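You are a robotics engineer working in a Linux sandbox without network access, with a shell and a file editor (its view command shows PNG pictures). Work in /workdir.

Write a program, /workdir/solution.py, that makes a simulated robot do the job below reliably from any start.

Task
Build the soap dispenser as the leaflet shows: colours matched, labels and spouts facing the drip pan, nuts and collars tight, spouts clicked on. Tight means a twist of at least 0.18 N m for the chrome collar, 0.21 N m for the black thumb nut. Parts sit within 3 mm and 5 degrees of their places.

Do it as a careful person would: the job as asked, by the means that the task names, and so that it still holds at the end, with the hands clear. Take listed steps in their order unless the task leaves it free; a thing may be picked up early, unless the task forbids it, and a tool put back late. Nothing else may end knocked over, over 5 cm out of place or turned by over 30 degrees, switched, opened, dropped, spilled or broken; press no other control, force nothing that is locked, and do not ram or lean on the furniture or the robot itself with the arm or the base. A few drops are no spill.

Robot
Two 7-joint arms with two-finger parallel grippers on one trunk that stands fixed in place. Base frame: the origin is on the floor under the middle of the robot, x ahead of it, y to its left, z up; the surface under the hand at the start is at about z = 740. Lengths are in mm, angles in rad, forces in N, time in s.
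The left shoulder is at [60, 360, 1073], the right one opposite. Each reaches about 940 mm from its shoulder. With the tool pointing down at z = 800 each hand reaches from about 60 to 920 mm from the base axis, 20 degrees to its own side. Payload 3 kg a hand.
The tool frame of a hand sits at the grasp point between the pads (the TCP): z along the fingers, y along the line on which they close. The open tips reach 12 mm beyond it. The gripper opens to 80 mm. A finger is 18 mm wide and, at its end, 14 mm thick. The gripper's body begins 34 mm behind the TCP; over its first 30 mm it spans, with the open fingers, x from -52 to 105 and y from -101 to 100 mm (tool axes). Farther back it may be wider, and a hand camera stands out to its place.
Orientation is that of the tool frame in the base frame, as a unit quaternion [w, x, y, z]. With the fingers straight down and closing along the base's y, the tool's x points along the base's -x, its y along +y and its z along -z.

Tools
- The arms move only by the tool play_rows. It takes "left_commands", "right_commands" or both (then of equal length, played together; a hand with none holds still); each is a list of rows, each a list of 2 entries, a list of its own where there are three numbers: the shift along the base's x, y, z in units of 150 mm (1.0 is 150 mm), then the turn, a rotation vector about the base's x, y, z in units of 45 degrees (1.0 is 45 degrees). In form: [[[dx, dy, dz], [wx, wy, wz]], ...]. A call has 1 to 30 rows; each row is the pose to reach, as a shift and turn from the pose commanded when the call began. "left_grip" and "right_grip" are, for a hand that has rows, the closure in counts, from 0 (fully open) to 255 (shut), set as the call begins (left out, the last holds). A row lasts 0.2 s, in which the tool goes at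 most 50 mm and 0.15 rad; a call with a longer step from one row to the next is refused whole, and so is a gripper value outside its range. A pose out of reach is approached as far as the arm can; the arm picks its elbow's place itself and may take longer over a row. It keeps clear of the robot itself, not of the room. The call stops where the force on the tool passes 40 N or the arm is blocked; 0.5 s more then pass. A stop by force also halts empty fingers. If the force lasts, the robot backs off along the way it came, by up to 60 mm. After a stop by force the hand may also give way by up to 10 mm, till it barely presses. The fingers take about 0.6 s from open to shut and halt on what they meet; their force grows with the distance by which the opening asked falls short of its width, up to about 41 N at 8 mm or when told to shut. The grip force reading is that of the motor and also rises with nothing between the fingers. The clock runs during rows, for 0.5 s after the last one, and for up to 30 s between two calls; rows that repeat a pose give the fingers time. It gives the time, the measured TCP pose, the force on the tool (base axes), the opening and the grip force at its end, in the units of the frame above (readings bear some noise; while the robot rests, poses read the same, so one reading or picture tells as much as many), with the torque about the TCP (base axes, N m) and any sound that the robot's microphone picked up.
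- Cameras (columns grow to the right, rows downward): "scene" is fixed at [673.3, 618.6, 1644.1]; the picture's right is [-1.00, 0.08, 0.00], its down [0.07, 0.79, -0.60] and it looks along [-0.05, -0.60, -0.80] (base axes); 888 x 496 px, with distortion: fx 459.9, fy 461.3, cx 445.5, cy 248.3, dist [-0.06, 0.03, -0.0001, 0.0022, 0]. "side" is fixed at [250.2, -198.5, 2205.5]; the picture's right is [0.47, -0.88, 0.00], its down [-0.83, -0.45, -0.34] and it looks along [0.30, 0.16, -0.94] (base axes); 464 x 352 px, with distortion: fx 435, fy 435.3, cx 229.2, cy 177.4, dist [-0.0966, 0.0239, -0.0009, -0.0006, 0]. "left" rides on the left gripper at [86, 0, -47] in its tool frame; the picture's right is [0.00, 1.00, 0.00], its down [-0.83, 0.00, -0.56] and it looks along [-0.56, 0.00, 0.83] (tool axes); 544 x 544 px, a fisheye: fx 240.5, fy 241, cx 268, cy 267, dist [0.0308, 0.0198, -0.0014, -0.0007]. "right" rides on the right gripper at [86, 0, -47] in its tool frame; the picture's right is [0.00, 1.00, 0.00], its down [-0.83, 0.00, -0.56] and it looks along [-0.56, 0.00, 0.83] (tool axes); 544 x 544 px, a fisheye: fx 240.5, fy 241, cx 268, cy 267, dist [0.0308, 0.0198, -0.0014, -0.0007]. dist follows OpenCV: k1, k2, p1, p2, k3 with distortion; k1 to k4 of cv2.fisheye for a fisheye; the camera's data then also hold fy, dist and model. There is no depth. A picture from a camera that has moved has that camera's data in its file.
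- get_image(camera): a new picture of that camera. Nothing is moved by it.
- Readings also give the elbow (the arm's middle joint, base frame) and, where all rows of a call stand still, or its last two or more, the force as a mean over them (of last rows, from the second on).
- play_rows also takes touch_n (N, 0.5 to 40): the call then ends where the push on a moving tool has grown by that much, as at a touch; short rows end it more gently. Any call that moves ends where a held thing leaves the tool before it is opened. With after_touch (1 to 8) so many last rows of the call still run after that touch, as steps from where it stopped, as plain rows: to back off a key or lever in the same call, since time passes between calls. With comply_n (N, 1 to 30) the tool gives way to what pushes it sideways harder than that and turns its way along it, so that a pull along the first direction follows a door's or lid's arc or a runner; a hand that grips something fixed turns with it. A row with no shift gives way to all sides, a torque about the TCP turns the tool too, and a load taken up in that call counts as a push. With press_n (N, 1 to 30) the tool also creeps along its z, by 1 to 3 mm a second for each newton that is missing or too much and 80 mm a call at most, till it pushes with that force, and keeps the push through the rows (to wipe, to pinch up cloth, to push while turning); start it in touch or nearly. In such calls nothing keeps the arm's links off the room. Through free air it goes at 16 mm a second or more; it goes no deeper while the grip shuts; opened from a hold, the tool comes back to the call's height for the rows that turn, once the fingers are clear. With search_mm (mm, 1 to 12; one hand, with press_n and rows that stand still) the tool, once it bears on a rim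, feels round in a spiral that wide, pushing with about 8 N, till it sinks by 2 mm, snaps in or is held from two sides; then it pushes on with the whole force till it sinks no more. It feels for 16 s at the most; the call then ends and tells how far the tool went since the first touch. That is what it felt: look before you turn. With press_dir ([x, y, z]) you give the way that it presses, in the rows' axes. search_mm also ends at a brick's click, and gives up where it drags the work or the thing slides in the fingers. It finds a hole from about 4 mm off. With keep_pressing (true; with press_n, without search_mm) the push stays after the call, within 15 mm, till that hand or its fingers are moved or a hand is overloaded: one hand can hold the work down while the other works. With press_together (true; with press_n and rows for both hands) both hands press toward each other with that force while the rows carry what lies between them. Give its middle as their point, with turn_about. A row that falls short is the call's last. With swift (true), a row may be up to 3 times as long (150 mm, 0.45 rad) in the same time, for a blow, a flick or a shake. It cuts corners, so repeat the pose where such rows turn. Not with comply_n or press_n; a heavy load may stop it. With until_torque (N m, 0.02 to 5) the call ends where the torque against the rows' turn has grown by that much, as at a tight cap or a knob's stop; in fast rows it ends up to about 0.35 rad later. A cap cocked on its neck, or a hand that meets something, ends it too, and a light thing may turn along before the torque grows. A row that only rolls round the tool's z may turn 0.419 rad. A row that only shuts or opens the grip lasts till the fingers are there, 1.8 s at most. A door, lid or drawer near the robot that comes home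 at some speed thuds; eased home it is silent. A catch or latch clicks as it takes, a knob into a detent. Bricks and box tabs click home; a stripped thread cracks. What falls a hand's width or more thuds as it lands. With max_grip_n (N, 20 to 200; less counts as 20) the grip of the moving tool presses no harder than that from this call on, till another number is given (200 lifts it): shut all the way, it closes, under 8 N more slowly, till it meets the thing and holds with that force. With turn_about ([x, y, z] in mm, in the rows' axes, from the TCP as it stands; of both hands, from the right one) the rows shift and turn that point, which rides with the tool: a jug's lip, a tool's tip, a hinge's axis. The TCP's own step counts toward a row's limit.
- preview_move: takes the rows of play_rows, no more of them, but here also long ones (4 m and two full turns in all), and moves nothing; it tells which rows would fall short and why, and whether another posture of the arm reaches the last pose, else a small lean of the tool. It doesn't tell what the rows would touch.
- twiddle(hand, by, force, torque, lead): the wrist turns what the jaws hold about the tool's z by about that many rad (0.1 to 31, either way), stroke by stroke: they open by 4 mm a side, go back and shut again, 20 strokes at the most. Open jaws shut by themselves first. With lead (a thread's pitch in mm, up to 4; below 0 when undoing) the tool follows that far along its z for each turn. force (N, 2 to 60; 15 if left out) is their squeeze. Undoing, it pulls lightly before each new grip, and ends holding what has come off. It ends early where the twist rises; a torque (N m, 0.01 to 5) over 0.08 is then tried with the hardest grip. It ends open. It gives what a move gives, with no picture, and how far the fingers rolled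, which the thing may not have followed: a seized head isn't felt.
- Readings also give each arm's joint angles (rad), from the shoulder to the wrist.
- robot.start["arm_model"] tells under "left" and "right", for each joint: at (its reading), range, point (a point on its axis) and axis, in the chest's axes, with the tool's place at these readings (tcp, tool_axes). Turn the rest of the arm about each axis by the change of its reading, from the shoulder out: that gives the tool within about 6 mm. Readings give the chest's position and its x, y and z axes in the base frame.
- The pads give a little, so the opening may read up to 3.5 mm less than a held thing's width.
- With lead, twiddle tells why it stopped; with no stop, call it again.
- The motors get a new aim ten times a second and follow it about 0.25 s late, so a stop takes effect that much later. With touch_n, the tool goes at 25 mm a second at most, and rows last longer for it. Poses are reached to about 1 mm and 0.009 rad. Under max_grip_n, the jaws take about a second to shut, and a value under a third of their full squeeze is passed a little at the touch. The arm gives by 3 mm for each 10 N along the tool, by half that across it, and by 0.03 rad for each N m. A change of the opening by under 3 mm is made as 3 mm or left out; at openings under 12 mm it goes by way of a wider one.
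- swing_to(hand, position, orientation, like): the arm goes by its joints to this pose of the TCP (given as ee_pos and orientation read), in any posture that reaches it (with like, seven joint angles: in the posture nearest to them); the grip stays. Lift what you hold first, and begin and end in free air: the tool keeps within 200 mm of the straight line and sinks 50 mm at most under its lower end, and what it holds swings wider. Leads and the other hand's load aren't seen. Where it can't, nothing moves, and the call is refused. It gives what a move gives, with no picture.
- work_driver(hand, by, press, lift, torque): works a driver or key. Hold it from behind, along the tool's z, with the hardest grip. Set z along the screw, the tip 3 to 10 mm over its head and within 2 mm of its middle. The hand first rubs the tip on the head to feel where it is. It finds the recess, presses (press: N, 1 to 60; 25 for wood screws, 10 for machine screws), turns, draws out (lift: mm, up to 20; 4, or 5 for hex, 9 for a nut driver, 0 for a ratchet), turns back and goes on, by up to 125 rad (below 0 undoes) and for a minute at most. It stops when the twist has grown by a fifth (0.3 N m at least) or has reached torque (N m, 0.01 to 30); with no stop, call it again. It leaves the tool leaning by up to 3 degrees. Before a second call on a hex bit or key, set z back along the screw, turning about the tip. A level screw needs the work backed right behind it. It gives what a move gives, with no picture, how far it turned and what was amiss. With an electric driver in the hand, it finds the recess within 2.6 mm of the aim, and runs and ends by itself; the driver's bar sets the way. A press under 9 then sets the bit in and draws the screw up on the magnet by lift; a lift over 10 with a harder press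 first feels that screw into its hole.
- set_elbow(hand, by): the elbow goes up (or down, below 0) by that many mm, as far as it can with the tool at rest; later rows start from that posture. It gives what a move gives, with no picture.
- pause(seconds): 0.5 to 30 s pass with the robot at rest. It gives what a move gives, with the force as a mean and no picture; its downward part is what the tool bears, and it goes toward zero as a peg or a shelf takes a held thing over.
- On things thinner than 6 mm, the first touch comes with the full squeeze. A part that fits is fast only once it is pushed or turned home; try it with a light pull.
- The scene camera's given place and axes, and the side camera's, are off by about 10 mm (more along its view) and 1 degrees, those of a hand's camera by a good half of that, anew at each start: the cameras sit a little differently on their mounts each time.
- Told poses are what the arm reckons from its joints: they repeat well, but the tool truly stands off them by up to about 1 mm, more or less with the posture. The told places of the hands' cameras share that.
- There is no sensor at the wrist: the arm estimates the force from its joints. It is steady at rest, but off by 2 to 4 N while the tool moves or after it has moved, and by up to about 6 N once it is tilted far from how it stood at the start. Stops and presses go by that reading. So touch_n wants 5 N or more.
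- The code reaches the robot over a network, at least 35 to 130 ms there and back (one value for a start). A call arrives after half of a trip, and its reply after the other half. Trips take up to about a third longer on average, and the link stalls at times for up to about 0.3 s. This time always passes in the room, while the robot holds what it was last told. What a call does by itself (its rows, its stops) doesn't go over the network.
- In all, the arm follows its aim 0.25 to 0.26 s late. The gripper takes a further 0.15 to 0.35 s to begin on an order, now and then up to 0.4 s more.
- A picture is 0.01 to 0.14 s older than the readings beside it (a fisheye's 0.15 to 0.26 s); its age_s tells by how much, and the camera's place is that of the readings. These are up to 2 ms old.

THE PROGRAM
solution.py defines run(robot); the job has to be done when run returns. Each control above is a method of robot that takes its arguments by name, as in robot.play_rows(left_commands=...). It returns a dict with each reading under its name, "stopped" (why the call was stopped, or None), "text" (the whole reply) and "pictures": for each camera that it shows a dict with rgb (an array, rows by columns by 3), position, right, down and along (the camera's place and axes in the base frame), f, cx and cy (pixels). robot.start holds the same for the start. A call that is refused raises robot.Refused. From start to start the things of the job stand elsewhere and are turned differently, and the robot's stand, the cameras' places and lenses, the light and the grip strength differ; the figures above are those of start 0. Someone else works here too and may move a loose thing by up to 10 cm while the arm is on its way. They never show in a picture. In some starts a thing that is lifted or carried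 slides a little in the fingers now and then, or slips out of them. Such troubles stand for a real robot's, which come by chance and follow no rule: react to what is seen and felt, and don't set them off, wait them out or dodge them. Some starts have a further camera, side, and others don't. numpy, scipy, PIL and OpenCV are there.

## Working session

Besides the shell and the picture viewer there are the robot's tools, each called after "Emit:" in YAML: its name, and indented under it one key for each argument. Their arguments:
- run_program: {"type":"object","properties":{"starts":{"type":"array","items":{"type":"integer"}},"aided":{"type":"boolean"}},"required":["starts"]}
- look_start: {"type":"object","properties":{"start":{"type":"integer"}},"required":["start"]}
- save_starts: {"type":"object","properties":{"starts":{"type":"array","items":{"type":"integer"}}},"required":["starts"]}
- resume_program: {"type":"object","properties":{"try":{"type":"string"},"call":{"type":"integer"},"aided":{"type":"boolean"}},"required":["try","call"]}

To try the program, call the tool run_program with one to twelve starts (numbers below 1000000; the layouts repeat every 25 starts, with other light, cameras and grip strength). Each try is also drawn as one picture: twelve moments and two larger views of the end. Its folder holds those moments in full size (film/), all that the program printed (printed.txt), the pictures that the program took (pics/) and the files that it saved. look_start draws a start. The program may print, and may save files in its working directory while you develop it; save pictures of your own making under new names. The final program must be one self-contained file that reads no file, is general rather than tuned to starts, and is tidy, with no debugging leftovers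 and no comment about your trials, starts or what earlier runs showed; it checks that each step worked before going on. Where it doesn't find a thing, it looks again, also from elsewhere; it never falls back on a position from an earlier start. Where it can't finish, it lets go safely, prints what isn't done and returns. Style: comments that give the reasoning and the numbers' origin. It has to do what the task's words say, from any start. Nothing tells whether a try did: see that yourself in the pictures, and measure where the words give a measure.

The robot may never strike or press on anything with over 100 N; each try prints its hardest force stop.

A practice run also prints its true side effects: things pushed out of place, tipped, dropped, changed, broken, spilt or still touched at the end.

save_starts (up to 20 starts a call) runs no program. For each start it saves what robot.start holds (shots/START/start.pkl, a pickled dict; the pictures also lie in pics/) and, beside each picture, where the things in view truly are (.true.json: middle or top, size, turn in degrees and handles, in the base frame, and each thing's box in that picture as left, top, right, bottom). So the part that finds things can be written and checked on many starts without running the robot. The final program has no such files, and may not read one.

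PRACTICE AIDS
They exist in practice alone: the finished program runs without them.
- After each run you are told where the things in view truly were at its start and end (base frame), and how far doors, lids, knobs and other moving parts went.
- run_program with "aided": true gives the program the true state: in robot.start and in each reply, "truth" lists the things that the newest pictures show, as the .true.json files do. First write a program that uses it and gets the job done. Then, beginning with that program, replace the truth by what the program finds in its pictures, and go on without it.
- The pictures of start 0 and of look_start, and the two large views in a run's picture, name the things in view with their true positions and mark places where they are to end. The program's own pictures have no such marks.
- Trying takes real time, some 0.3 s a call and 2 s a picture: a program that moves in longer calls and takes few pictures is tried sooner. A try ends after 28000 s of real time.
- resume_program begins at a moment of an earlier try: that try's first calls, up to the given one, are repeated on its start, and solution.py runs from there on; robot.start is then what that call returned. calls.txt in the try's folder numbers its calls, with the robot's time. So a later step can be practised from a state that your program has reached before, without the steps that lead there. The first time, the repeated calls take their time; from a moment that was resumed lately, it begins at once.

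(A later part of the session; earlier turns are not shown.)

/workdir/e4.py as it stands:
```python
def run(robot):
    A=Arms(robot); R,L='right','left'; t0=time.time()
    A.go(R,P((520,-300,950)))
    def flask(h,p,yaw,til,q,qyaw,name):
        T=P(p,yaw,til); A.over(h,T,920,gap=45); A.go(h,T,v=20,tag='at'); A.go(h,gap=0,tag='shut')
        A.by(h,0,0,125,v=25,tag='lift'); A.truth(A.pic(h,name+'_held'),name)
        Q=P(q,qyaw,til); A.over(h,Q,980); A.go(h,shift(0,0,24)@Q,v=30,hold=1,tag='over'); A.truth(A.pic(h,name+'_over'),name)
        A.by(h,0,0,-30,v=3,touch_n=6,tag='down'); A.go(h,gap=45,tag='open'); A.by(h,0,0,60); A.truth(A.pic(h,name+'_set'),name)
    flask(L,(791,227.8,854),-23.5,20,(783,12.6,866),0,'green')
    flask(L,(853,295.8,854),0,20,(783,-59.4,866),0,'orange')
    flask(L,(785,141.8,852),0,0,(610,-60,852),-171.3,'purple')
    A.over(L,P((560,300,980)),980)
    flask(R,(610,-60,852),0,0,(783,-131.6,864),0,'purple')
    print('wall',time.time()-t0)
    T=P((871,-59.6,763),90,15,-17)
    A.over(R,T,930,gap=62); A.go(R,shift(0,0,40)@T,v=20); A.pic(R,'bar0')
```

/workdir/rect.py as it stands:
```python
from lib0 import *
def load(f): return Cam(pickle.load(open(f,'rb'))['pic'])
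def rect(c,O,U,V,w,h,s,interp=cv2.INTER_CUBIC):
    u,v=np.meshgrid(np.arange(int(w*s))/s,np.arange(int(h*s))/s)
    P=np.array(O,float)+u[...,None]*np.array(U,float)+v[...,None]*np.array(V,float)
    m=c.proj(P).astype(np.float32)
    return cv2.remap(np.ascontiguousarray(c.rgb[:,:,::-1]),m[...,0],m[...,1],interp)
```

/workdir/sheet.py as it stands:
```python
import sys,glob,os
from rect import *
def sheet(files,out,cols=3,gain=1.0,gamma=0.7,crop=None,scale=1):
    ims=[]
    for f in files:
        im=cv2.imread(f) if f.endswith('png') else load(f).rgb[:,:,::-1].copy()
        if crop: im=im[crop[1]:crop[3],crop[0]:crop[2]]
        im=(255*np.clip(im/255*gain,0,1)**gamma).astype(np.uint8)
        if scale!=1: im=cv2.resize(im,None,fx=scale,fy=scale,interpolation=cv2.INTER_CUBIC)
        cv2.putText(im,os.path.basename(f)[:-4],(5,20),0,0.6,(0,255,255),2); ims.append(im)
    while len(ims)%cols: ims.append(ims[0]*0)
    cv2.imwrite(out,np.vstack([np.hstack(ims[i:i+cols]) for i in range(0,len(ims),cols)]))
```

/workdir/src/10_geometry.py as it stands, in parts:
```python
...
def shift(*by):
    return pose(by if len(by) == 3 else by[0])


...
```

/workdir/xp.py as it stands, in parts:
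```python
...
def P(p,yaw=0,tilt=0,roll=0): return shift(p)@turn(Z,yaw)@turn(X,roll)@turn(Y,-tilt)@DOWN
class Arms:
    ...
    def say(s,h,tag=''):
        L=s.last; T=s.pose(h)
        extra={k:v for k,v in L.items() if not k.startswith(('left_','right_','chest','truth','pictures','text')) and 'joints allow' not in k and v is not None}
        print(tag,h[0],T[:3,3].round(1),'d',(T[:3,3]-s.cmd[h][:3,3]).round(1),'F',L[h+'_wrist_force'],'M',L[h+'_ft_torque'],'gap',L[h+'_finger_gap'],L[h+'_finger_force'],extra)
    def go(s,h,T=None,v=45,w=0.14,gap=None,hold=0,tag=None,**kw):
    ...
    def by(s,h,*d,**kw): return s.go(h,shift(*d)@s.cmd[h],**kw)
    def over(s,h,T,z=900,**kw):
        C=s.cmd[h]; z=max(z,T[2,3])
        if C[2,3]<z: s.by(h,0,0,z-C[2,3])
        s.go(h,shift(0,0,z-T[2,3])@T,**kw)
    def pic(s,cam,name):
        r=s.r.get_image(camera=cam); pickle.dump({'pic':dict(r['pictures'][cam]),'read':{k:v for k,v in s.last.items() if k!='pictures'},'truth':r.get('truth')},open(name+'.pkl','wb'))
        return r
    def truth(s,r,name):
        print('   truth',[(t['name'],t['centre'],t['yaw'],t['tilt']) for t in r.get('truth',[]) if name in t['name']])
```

```bash
cd /workdir; python3 - <<'E'
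s=open('e4.py').read()
i=s.index("    T=P((871")
s=s[:i]+'''    T=shift(871,-95.6,762.5)@P((0,0,0),90,22,-22)@shift(0,0,-3)
    A.over(R,T,960,gap=62); A.go(R,shift(0,0,40)@T,v=20); A.pic(R,'bar0'); A.go(R,T,v=10,hold=2,tag='at bar'); A.pic(R,'bar1')
    A.go(R,gap=0,tag='shut'); A.truth(A.pic(R,'bar2'),'bar'); A.by(R,0,0,30,v=10,hold=3,tag='lift'); A.truth(A.pic(R,'bar3'),'bar')
    robot.pause(seconds=10); A.go(R,tag='wait'); A.truth(A.pic(R,'bar4'),'bar')
    A.by(R,0,0,100,v=20,hold=3,tag='lift'); A.by(R,-88,0,0,v=20,hold=3,tag='over'); A.truth(A.pic(R,'bar5'),'bar')
    print('wall',time.time()-t0)
'''
open('e4.py','w').write(s)
s=open('xp.py').read()
s=s.replace("and v is not None}","and v is not None and not k.startswith('stopped in')}; extra={k:str(v)[:70] for k,v in extra.items()}")
open('xp.py','w').write(s)
E
cat src/10_geometry.py xp.py e4.py > solution.py
```

```text
(no output)
```

Emit:
run_program:
  starts: [0]
  aided: true

```text
start 0: the program ran to its end; ended at 104 s after 71 calls; force stops 1, the hardest at 40 N; side effects: none; picture: runs/006_start0/film.png
truly, at the start (base frame, mm): white drip pan middle [623.0, -60.0, 755.0], turned -90.0 degrees; steel grid middle [674.0, -449.0, 758.0], turned -89.0 degrees; green flask middle [791.0, 227.0, 803.0], turned -113.0 degrees; green name tile middle [628.0, 285.0, 762.0], turned -90.0 degrees; white pump middle [858.0, -290.0, 812.0], turned -90.0 degrees; orange flask middle [853.0, 295.0, 803.0], turned -90.0 degrees; orange name tile middle [628.0, 145.0, 762.0], turned -90.0 degrees; white pump middle [858.0, -345.0, 812.0], turned -90.0 degrees; purple flask middle [785.0, 141.0, 803.0], turned 82.0 degrees; purple name tile middle [628.0, 215.0, 762.0], turned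 -90.0 degrees; white pump middle [858.0, -400.0, 812.0], turned -90.0 degrees; steel locking bar middle [871.0, -60.0, 762.0], turned -90.0 degrees; chrome collar middle [602.0, 357.0, 749.0], turned 118.0 degrees; green spout middle [576.0, -377.0, 749.0], turned -104.0 degrees; chrome collar middle [771.0, 309.0, 757.0], turned 61.0 degrees; orange spout middle [717.0, -270.0, 759.0], turned -57.0 degrees
truly, at the end (base frame, mm): white drip pan middle [623.0, -60.0, 755.0], turned -90.0 degrees; steel grid middle [674.0, -449.0, 758.0], turned -89.0 degrees; green flask middle [783.0, 12.0, 815.0], turned -90.0 degrees; green name tile middle [628.0, 285.0, 762.0], turned -90.0 degrees; white pump middle [858.0, -290.0, 812.0], turned -90.0 degrees; orange flask middle [783.0, -60.0, 815.0], turned -90.0 degrees; orange name tile middle [628.0, 145.0, 762.0], turned -90.0 degrees; white pump middle [858.0, -345.0, 812.0], turned -90.0 degrees; purple flask middle [669.0, -57.0, 785.0], turned -92.0 degrees; purple name tile middle [628.0, 215.0, 762.0], turned -90.0 degrees; white pump middle [858.0, -400.0, 812.0], turned -90.0 degrees; steel locking bar middle [892.0, -59.0, 760.0], turned -82.0 degrees; chrome collar middle [602.0, 357.0, 749.0], turned 118.0 degrees; green spout middle [576.0, -377.0, 749.0], turned -104.0 degrees; chrome collar middle [771.0, 309.0, 757.0], turned 61.0 degrees; orange spout middle [717.0, -270.0, 759.0], turned -57.0 degrees
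0.09] gap 45.1 0.0 {'t': '50.9'}
   truth [('purple flask', [669.0, -57.0, 785.0], -92.0, 92), ('purple name tile', [628.0, 215.0, 762.0], -90.0, 0)]
at r [610.  -59.8 852.4] d [0.  0.2 0.4] F [-1.1, 0.6, 1.0] M [-0.05, -0.05, -0.05] gap 45.1 0.0 {'t': '62.8'}
shut r [609.9 -59.8 852.3] d [-0.1  0.2  0.3] F [-1.1, 0.5, 1.0] M [-0.04, -0.06, -0.04] gap 0.0 30.3 {'t': '64.8'}
lift r [609.5 -59.7 976.8] d [-0.5  0.3 -0.2] F [-1.6, 0.8, 0.8] M [-0.02, -0.07, 0.02] gap 0.0 29.3 {'t': '66.4'}
   truth [('purple flask', [669.0, -57.0, 785.0], -92.0, 92), ('purple name tile', [628.0, 215.0, 762.0], -90.0, 0)]
over r [ 782.5 -131.5  888.1] d [-0.5  0.1  0.1] F [-0.3, 1.1, 1.8] M [-0.03, -0.18, -0.03] gap 0.0 29.8 {'t': '70.5'}
   truth [('purple flask', [669.0, -57.0, 785.0], -92.0, 92), ('purple name tile', [628.0, 215.0, 762.0], -90.0, 0)]
down r [ 782.5 -131.5  858.5] d [-0.5  0.1  0.5] F [-0.4, 0.5, 1.4] M [-0.1, -0.16, 0.02] gap 0.0 29.9 {'t': '73.2'}
open r [ 782.5 -131.5  858.5] d [-0.5  0.1  0.5] F [-0.4, 0.5, 1.4] M [-0.1, -0.16, 0.02] gap 44.5 0.1 {'t': '74.6'}
   truth [('purple flask', [669.0, -57.0, 785.0], -92.0, 92), ('purple name tile', [628.0, 215.0, 762.0], -90.0, 0)]
wall 150.8213562965393
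at bar r [870.2 -97.3 778.4] d [ 0.2 -0.6 13.3] F [-2.8, 2.6, 20.2] M [-0.41, 1.71, -0.31] gap 61.8 0.1 {'t': '84.0'}
shut r [870.  -97.4 778.4] d [ 0.  -0.7 13.3] F [-4.6, 2.0, 2.1] M [-0.29, -0.04, -0.33] gap 0.0 0.0 {'stopped': 'stopped in row 1 (right hand): the force on the tool passed its limit ', 't': '85.7', 'stops so far': '1, the hardest at 40 N'}
   truth [('steel locking bar', [891.0, -59.0, 762.0], -81.0, 3)]
lift r [870.6 -97.7 808.5] d [ 0.6 -0.3  0.1] F [-3.5, 2.0, 0.4] M [-0.31, -0.26, -0.29] gap 0.0 0.2 {'t': '87.5', 'stops so far': '1, the hardest at 40 N'}
   truth [('steel locking bar', [892.0, -59.0, 760.0], -82.0, 25)]
wait r [870.6 -97.7 808.4] d [ 0.6 -0.3  0. ] F [-3.5, 2.0, 0.3] M [-0.32, -0.25, -0.26] gap 0.0 0.0 {'t': '99.0', 'stops so far': '1, the hardest at 40 N'}
   truth [('steel locking bar', [892.0, -59.0, 760.0], -82.0, 25)]
lift r [870.6 -98.  908.2] d [ 0.6 -0.6 -0.2] F [-2.3, 3.4, -0.9] M [-0.29, -0.16, -0.21] gap 0.0 0.0 {'t': '101.3', 'stops so far': '1, the hardest at 40 N'}
over r [782.8 -97.9 908.1] d [ 0.8 -0.5 -0.3] F [-1.1, 3.6, 0.4] M [-0.53, 0.05, -0.17] gap 0.0 0.1 {'t': '103.5', 'stops so far': '1, the hardest at 40 N'}
   truth [('steel locking bar', [892.0, -59.0, 760.0], -82.0, 25)]
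wall 195.17196226119995
```

```bash
cd /workdir; d=$(ls -d runs/* | tail -1); cut -c1-200 $d/printed.txt | head -38; python3 -c "
from sheet import *
d='$d/'
sheet([d+n+'.pkl' for n in 'green_over orange_over purple_over bar0 bar1 bar2 bar3 bar4 bar5'.split()],'v/a.png',crop=(0,100,544,450))"
```

```text
at l [790.9 227.7 853.8] d [-0.1 -0.1 -0.2] F [-1.6, -0.1, -1.1] M [0.21, -0.29, -0.16] gap 45.1 0.0 {'t': '5.5'}
shut l [791.  227.7 853.8] d [ 0.  -0.1 -0.2] F [-1.4, 0.2, -0.6] M [0.23, -0.28, -0.18] gap 23.0 41.1 {'t': '7.2'}
lift l [790.5 228.2 978.1] d [-0.5  0.4 -0.9] F [-1.1, 2.3, -0.3] M [0.01, -0.1, -0.13] gap 23.0 41.0 {'t': '8.8'}
   truth [('green flask', [790.0, 227.0, 928.0], -113.0, 0), ('green name tile', [628.0, 285.0, 762.0], -90.0, 0), ('green spout', [576.0, -377.0, 749.0], -104.0, 90)]
over l [782.9  12.8 889.8] d [-0.1  0.2 -0.2] F [-1.3, 1.6, 0.6] M [0.12, -0.15, -0.11] gap 23.0 40.4 {'t': '12.7'}
   truth [('green flask', [783.0, 12.0, 840.0], -90.0, 1), ('green name tile', [628.0, 285.0, 762.0], -90.0, 0), ('green spout', [576.0, -377.0, 749.0], -104.0, 90)]
down l [783.1  12.7 865.8] d [0.1 0.1 5.8] F [-1.6, 1.5, 1.6] M [0.07, -0.23, -0.01] gap 23.0 41.3 {'stopped': 'stopped in row 10 (left hand): the force on the tool changed by as muc', 't': '15.6'}
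open l [783.1  12.7 865.7] d [ 0.   0.  -0.1] F [-1.5, 1.6, 1.1] M [0.04, -0.22, -0.01] gap 45.1 0.1 {'t': '16.8'}
   truth [('green flask', [783.0, 12.0, 815.0], -90.0, 0), ('green name tile', [628.0, 285.0, 762.0], -90.0, 0), ('green spout', [576.0, -377.0, 749.0], -104.0, 90)]
at l [853.2 295.9 853.8] d [ 0.2  0.1 -0.2] F [0.1, 1.0, 1.3] M [0.14, -0.08, -0.09] gap 45.1 0.1 {'t': '21.5'}
shut l [853.1 295.9 853.6] d [ 0.1  0.1 -0.4] F [0.0, 0.9, 0.6] M [0.19, -0.16, -0.1] gap 23.0 41.1 {'t': '23.2'}
lift l [852.8 296.1 979. ] d [-0.2  0.3  0. ] F [-1.3, 0.6, -0.3] M [0.1, -0.24, -0.04] gap 23.0 41.7 {'t': '24.9'}
   truth [('orange flask', [853.0, 295.0, 929.0], -90.0, 0), ('orange name tile', [628.0, 145.0, 762.0], -90.0, 0), ('orange spout', [717.0, -270.0, 759.0], -57.0, 0)]
over l [782.7 -59.3 890. ] d [-0.3  0.1  0. ] F [-0.5, 2.1, -3.0] M [0.12, -0.12, -0.27] gap 23.0 41.1 {'t': '29.6'}
   truth [('orange flask', [782.0, -60.0, 840.0], -90.0, 0), ('orange name tile', [628.0, 145.0, 762.0], -90.0, 0), ('orange spout', [717.0, -270.0, 759.0], -57.0, 0)]
down l [782.9 -59.5 865.5] d [-0.1 -0.1  5.5] F [-0.9, 3.5, 0.1] M [-0.11, -0.29, -0.11] gap 23.0 41.0 {'stopped': 'stopped in row 10 (left hand): the force on the tool changed by as muc', 't': '32.3'
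open l [783.  -59.5 865.4] d [ 0.1  0.  -0.1] F [-0.9, 3.6, -0.2] M [-0.13, -0.28, -0.13] gap 45.1 0.1 {'t': '33.5'}
   truth [('orange flask', [783.0, -60.0, 815.0], -90.0, 0), ('orange name tile', [628.0, 145.0, 762.0], -90.0, 0), ('orange spout', [717.0, -270.0, 759.0], -57.0, 0)]
at l [785.1 142.  852.5] d [0.1 0.2 0.5] F [-0.4, 1.4, 0.7] M [0.05, -0.07, -0.15] gap 45.1 0.1 {'t': '37.5'}
shut l [784.9 142.  851.9] d [-0.1  0.2 -0.1] F [-0.3, 1.5, 0.3] M [0.04, -0.09, -0.15] gap 23.0 41.3 {'t': '38.7'}
lift l [784.7 142.3 977.2] d [-0.3  0.5  0.2] F [-1.8, 0.1, -0.5] M [0.16, -0.17, 0.0] gap 23.0 40.8 {'t': '40.3'}
   truth [('purple flask', [785.0, 142.0, 929.0], 82.0, 0), ('purple name tile', [628.0, 215.0, 762.0], -90.0, 0)]
over l [610.1 -59.6 876. ] d [0.1 0.4 0. ] F [-2.1, 2.5, 0.4] M [-0.02, -0.35, -0.05] gap 23.0 41.1 {'t': '47.8'}
   truth [('purple flask', [610.0, -59.0, 828.0], -89.0, 0), ('purple name tile', [628.0, 215.0, 762.0], -90.0, 0)]
down l [610.4 -59.9 865.8] d [ 0.4  0.1 19.8] F [-0.2, 1.0, 0.7] M [0.08, 0.03, 0.09] gap 23.0 40.7 {'stopped': 'stopped in row 6 (left hand): the force on the tool changed by as much', 't': '49.7'}
open l [610.4 -59.9 865.8] d [0. 0. 0.] F [-0.3, 0.8, 0.1] M [0.09, 0.02, 0.09] gap 45.1 0.0 {'t': '50.9'}
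   truth [('purple flask', [669.0, -57.0, 785.0], -92.0, 92), ('purple name tile', [628.0, 215.0, 762.0], -90.0, 0)]
at r [610.  -59.8 852.4] d [0.  0.2 0.4] F [-1.1, 0.6, 1.0] M [-0.05, -0.05, -0.05] gap 45.1 0.0 {'t': '62.8'}
shut r [609.9 -59.8 852.3] d [-0.1  0.2  0.3] F [-1.1, 0.5, 1.0] M [-0.04, -0.06, -0.04] gap 0.0 30.3 {'t': '64.8'}
lift r [609.5 -59.7 976.8] d [-0.5  0.3 -0.2] F [-1.6, 0.8, 0.8] M [-0.02, -0.07, 0.02] gap 0.0 29.3 {'t': '66.4'}
   truth [('purple flask', [669.0, -57.0, 785.0], -92.0, 92), ('purple name tile', [628.0, 215.0, 762.0], -90.0, 0)]
over r [ 782.5 -131.5  888.1] d [-0.5  0.1  0.1] F [-0.3, 1.1, 1.8] M [-0.03, -0.18, -0.03] gap 0.0 29.8 {'t': '70.5'}
   truth [('purple flask', [669.0, -57.0, 785.0], -92.0, 92), ('purple name tile', [628.0, 215.0, 762.0], -90.0, 0)]
down r [ 782.5 -131.5  858.5] d [-0.5  0.1  0.5] F [-0.4, 0.5, 1.4] M [-0.1, -0.16, 0.02] gap 0.0 29.9 {'t': '73.2'}
open r [ 782.5 -131.5  858.5] d [-0.5  0.1  0.5] F [-0.4, 0.5, 1.4] M [-0.1, -0.16, 0.02] gap 44.5 0.1 {'t': '74.6'}
   truth [('purple flask', [669.0, -57.0, 785.0], -92.0, 92), ('purple name tile', [628.0, 215.0, 762.0], -90.0, 0)]
wall 150.8213562965393
at bar r [870.2 -97.3 778.4] d [ 0.2 -0.6 13.3] F [-2.8, 2.6, 20.2] M [-0.41, 1.71, -0.31] gap 61.8 0.1 {'t': '84.0'}
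```

View /workdir/v/a.png

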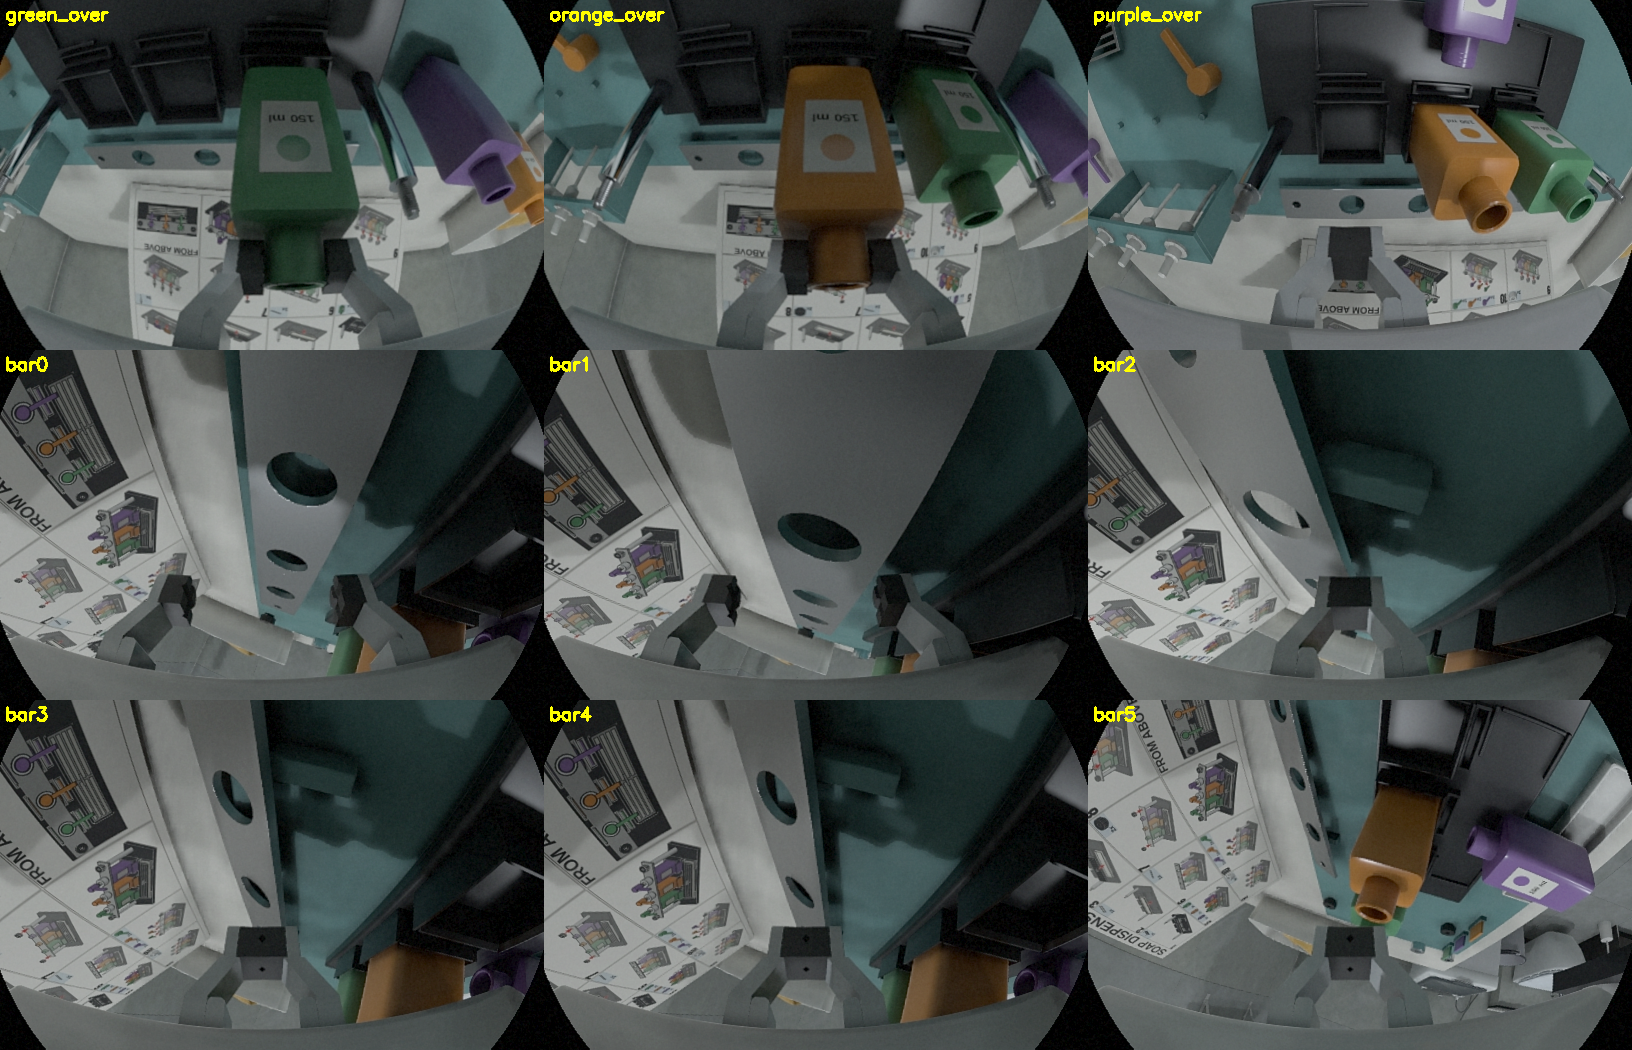

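```bash
cd /workdir; ls; ls runs src v | head -100; cat src/10_geometry.py
```

```text
arm0.py
ba.py
e1.py
e2.py
e3.py
e4.py
he0.pkl
he0_l.npy
he0_r.npy
lib0.py
meas1.py
meas2.py
mont.py
ortho.py
pics
rect.py
runs
sheet.py
shots
solution.py
src
start0
tl.py
tr.py
v
vis0.py
xp.py
runs:
003_start0
004_start0
005_start0
006_start0

src:
10_geometry.py

v:
a.png
b.png
c.png
d.png
l1.png
l2.png
l3.png
l5.png
m0.png
m1.png
m2.png
m3.png
m4.png
import itertools

import cv2
import numpy as np
from scipy import ndimage
from scipy.spatial.transform import Rotation

# --------------------------------------------------------------------------------------------
# Geometry. Lengths are in mm, angles in degrees unless said otherwise; a pose is a 4 x 4 matrix.
# --------------------------------------------------------------------------------------------

X, Y, Z = np.eye(3)


def unit(v):
    v = np.asarray(v, float)
    return v / (np.linalg.norm(v, axis=-1, keepdims=True) + 1e-12)


def pose(position=(0, 0, 0), axes=np.eye(3)):
    T = np.eye(4)
    T[:3, :3], T[:3, 3] = axes, position
    return T


def shift(*by):
    return pose(by if len(by) == 3 else by[0])


def turn(axis, degrees):
    return pose(axes=Rotation.from_rotvec(unit(axis) * np.radians(degrees)).as_matrix())


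def inverse(T):
    return pose(-T[:3, :3].T @ T[:3, 3], T[:3, :3].T)


def place(T, points):
    return np.asarray(points, float) @ T[:3, :3].T + T[:3, 3]


def about(point, T):
    """The motion T, with its turn taken about a point instead of the origin."""
    return shift(point) @ T @ shift(-np.asarray(point, float))


def screw(step):
    """The pose for a shift (mm) and a rotation vector (rad), given as six numbers."""
    return pose(step[:3], Rotation.from_rotvec(step[3:6]).as_matrix())


def rotation_vector(T):
    return Rotation.from_matrix(T[:3, :3]).as_rotvec()


def angle_between(a, b):
    return np.degrees(np.arccos(np.clip(unit(a) @ unit(b), -1, 1)))


def swing(a, b):
    """The shortest turn that takes direction a to direction b."""
    axis = np.cross(a, b)
    if np.linalg.norm(axis) < 1e-9:
        axis = np.cross(a, X if abs(unit(a)[0]) < 0.9 else Y)
    return turn(axis, angle_between(a, b))


def apart(A, B):
    """How far two poses differ: (mm, degrees)."""
    return np.linalg.norm(A[:3, 3] - B[:3, 3]), np.degrees(np.linalg.norm(rotation_vector(inverse(A) @ B)))


def heading(v):
    return np.degrees(np.arctan2(v[1], v[0]))


def wrap(degrees):
    return (degrees + 180) % 360 - 180


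class Solids:
    """Boxes and cylinders (round about their z). They hide things and stand in the hand's way."""

    def __init__(self, frames=(), halves=(), rounds=(), fillets=()):
        self.frames = np.array(frames, float).reshape(-1, 4, 4)
        self.halves = np.array(halves, float).reshape(-1, 3)
        self.rounds = np.array(rounds, bool)
        self.fillets = np.array(fillets, float)

    def __add__(self, other):
        return Solids(*(np.concatenate([getattr(self, k), getattr(other, k)])
                        for k in ("frames", "halves", "rounds", "fillets")))

    def at(self, T):
        return Solids(T @ self.frames, self.halves, self.rounds, self.fillets)

    def only(self, keep):
        return Solids(self.frames[keep], self.halves[keep], self.rounds[keep], self.fillets[keep])

    def local(self, points):
        return (points[None] - self.frames[:, None, :3, 3]) @ self.frames[:, :3, :3]

    def distance(self, points):
        """For each point, the distance to the nearest solid; below 0 inside one."""
        if not len(self.frames) or not len(points):
            return np.full(len(points), 1e3)
        p = np.abs(self.local(points))
        q = p - self.halves[:, None]
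        r = self.rounds
        q[r, :, 0] = np.hypot(p[r, :, 0], p[r, :, 1]) - self.halves[r, :1]
        q[r, :, 1] = -1e3
        outside = np.sqrt((np.maximum(q, 0) ** 2).sum(-1))
        return (outside + np.minimum(q.max(-1), 0)).min(0)

    def hide(self, points, eye, grow=0.0):
        """Which of the points cannot be seen from the eye."""
        if not len(self.frames) or not len(points):
            return np.zeros(len(points), bool)
        # Only solids near the bundle of sight lines need the exact test.
        middle = points.mean(0)
        to_eye = eye - middle
        centres = self.frames[:, :3, 3] - middle
        along = np.clip(centres @ to_eye / (to_eye @ to_eye), 0, 1)
        off = np.linalg.norm(centres - along[:, None] * to_eye, axis=1)
        spread = np.linalg.norm(points - middle, axis=1).max()
        s = self.only(off < spread + np.linalg.norm(self.halves, axis=1) + abs(grow))
        if not len(s.frames):
            return np.zeros(len(points), bool)
        # A solid shrinks by a little more than its fillet takes off a corner (0.3 r), so that it
        # does not hide its own edges.
        half = np.maximum(s.halves + grow - 0.2 - 0.32 * s.fillets[:, None], 0.05)[:, None]
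        a = s.local(points)
        d = s.local(eye[None]) - a
        d[np.abs(d) < 1e-9] = 1e-9
        t0, t1 = (-half - a) / d, (half - a) / d
        enter, leave = np.minimum(t0, t1).max(-1), np.maximum(t0, t1).min(-1)
        r = s.rounds
        if r.any():
            aa, dd = a[r, :, :2], d[r, :, :2]
            qa, qb = (dd * dd).sum(-1), (aa * dd).sum(-1)
            disc = qb * qb - qa * ((aa * aa).sum(-1) - half[r, :, 0] ** 2)
            root = np.sqrt(np.maximum(disc, 0))
            enter[r] = np.where(disc > 0, np.maximum(enter[r], (-qb - root) / qa), 2)
            leave[r] = np.minimum(leave[r], (-qb + root) / qa)
        return ((enter < leave) & (leave > 0) & (enter < 1)).any(0)

    def skin(self, spacing):
        """Points spread over the solids' surfaces."""
        out = []
        for frame, half, is_round in zip(self.frames, self.halves, self.rounds):
            axes = [np.linspace(-h, h, int(np.ceil(2 * h / spacing)) + 1) for h in half]
            if is_round:
                rings = [(half[0], z) for z in axes[2]]
                rings += [(r, z) for r in np.arange(0, half[0] - 1, spacing) for z in (-half[2], half[2])]
                for r, z in rings:
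                    a = np.linspace(0, 2 * np.pi, int(2 * np.pi * r / spacing) + 4, endpoint=False)
                    out.append(place(frame, np.stack([r * np.cos(a), r * np.sin(a), z + 0 * a], 1)))
            else:
                p = np.stack(np.meshgrid(*axes), -1).reshape(-1, 3)
                out.append(place(frame, p[(np.abs(p) > half - 1e-6).any(1)]))
        return np.concatenate(out) if out else np.zeros((0, 3))


class Shape:
    """A part's model: points along the edges that pictures show, and the solids it is made of.

    Each edge point has a tangent, the normals of the two faces that meet there, and a radius by
    which the edge is rounded. The side of a cylinder is its axis with that radius and no faces.
    """

    def __init__(self, spacing=2.5):
        self.spacing = spacing
        self.edges = np.zeros((0, 14))
        self.solids = Solids()

    def add(self, points, tangent, face1, face2, radius=0.0, crease=True):
        n = len(points)
        columns = [np.broadcast_to(c, (n, 3)) for c in (points, tangent, face1, face2)]
        self.edges = np.vstack([self.edges, np.column_stack(columns + [np.full(n, radius), np.full(n, crease)])])

    def line(self, a, b, face1, face2, radius=0.0, crease=True):
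        a, b = np.array(a, float), np.array(b, float)
        n = max(1, int(np.linalg.norm(b - a) / self.spacing + 0.537))
        self.add(a + np.outer((np.arange(n) + 0.5) / n, b - a), unit(b - a), face1, face2, radius, crease)

    def ring(self, radius, z, up, outward=1, fillet=0.0, centre=(0, 0), crease=True):
        """The rim of a cylinder's end (facing up or down), or of a hole in it (outward = -1)."""
        n = max(10, int(2 * np.pi * radius / self.spacing + 0.537))
        a = (np.arange(n) + 0.5) * 2 * np.pi / n
        out = np.stack([np.cos(a), np.sin(a), 0 * a], 1)
        self.add(out * (radius - outward * fillet) + [*centre, z - up * fillet], np.cross(Z, out),
                 outward * out, up * Z, fillet, crease)

    def block(self, low, high, fillet=0.0, frame=np.eye(4), is_round=False):
        low, high = np.array(low, float), np.array(high, float)
        self.solids += Solids([frame @ shift((low + high) / 2)], [(high - low) / 2], [is_round], [fillet])

    def box(self, low, high, fillet=0.0, frame=np.eye(4), crease=True, foot=True, solid=True):
        if solid:
            self.block(low, high, fillet, frame)
        inner = np.array([np.add(low, fillet), np.subtract(high, fillet)], float)
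        for k, i, j in itertools.product(range(3), range(2), range(2)):
            u, v = (k + 1) % 3, (k + 2) % 3
            ends = inner.copy()
            ends[:, u], ends[:, v] = inner[i, u], inner[j, v]
            if foot or ends[1, 2] > inner[0, 2]:
                self.line(*place(frame, ends), (2 * i - 1) * frame[:3, u], (2 * j - 1) * frame[:3, v], fillet, crease)

    def cylinder(self, radius, z0, z1, fillet=0.0, centre=(0, 0), ends=(-1, 1), sides=True):
        cx, cy = centre
        self.block((cx - radius, cy - radius, z0), (cx + radius, cy + radius, z1), fillet, is_round=True)
        for up in ends:
            self.ring(radius, z1 if up > 0 else z0, up, 1, fillet, centre)
        if sides:
            bottom, top = (cx, cy, z0 + fillet), (cx, cy, z1 - fillet)
            self.line(bottom, top, 0 * Z, 0 * Z, radius)
            self.line(top, bottom, 0 * Z, 0 * Z, radius)

    def contour(self, T, eye):
        """The edges that face the eye: points, tangents, outward normals, and which are outline."""
        e = self.edges
        points, tangent, face1, face2, radius = e[:, :3], e[:, 3:6], e[:, 6:9], e[:, 9:12], e[:, 12:13]
        sight = place(inverse(T), eye) - points
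        across = sight - tangent * (sight * tangent).sum(1, keepdims=True)
        side = unit(np.cross(tangent, sight))
        both = face1 + face2
        side[(side * both).sum(1) < 0] *= -1
        front1, front2 = (face1 * sight).sum(1) > 0, (face2 * sight).sum(1) > 0
        outline = (front1 != front2) | ~both.any(1)
        # A rounded edge shows where the sight line grazes it.
        sine = np.minimum(radius / np.linalg.norm(across, axis=1, keepdims=True), 0.9)
        grazed = side * np.sqrt(1 - sine ** 2) + unit(across) * sine
        points = points + radius * np.where(outline[:, None], grazed, unit(both))
        keep = outline | (front1 & front2 & (e[:, 13] > 0))
        R = T[:3, :3]
        return place(T, points[keep]), tangent[keep] @ R.T, side[keep] @ R.T, outline[keep], np.flatnonzero(keep)
```

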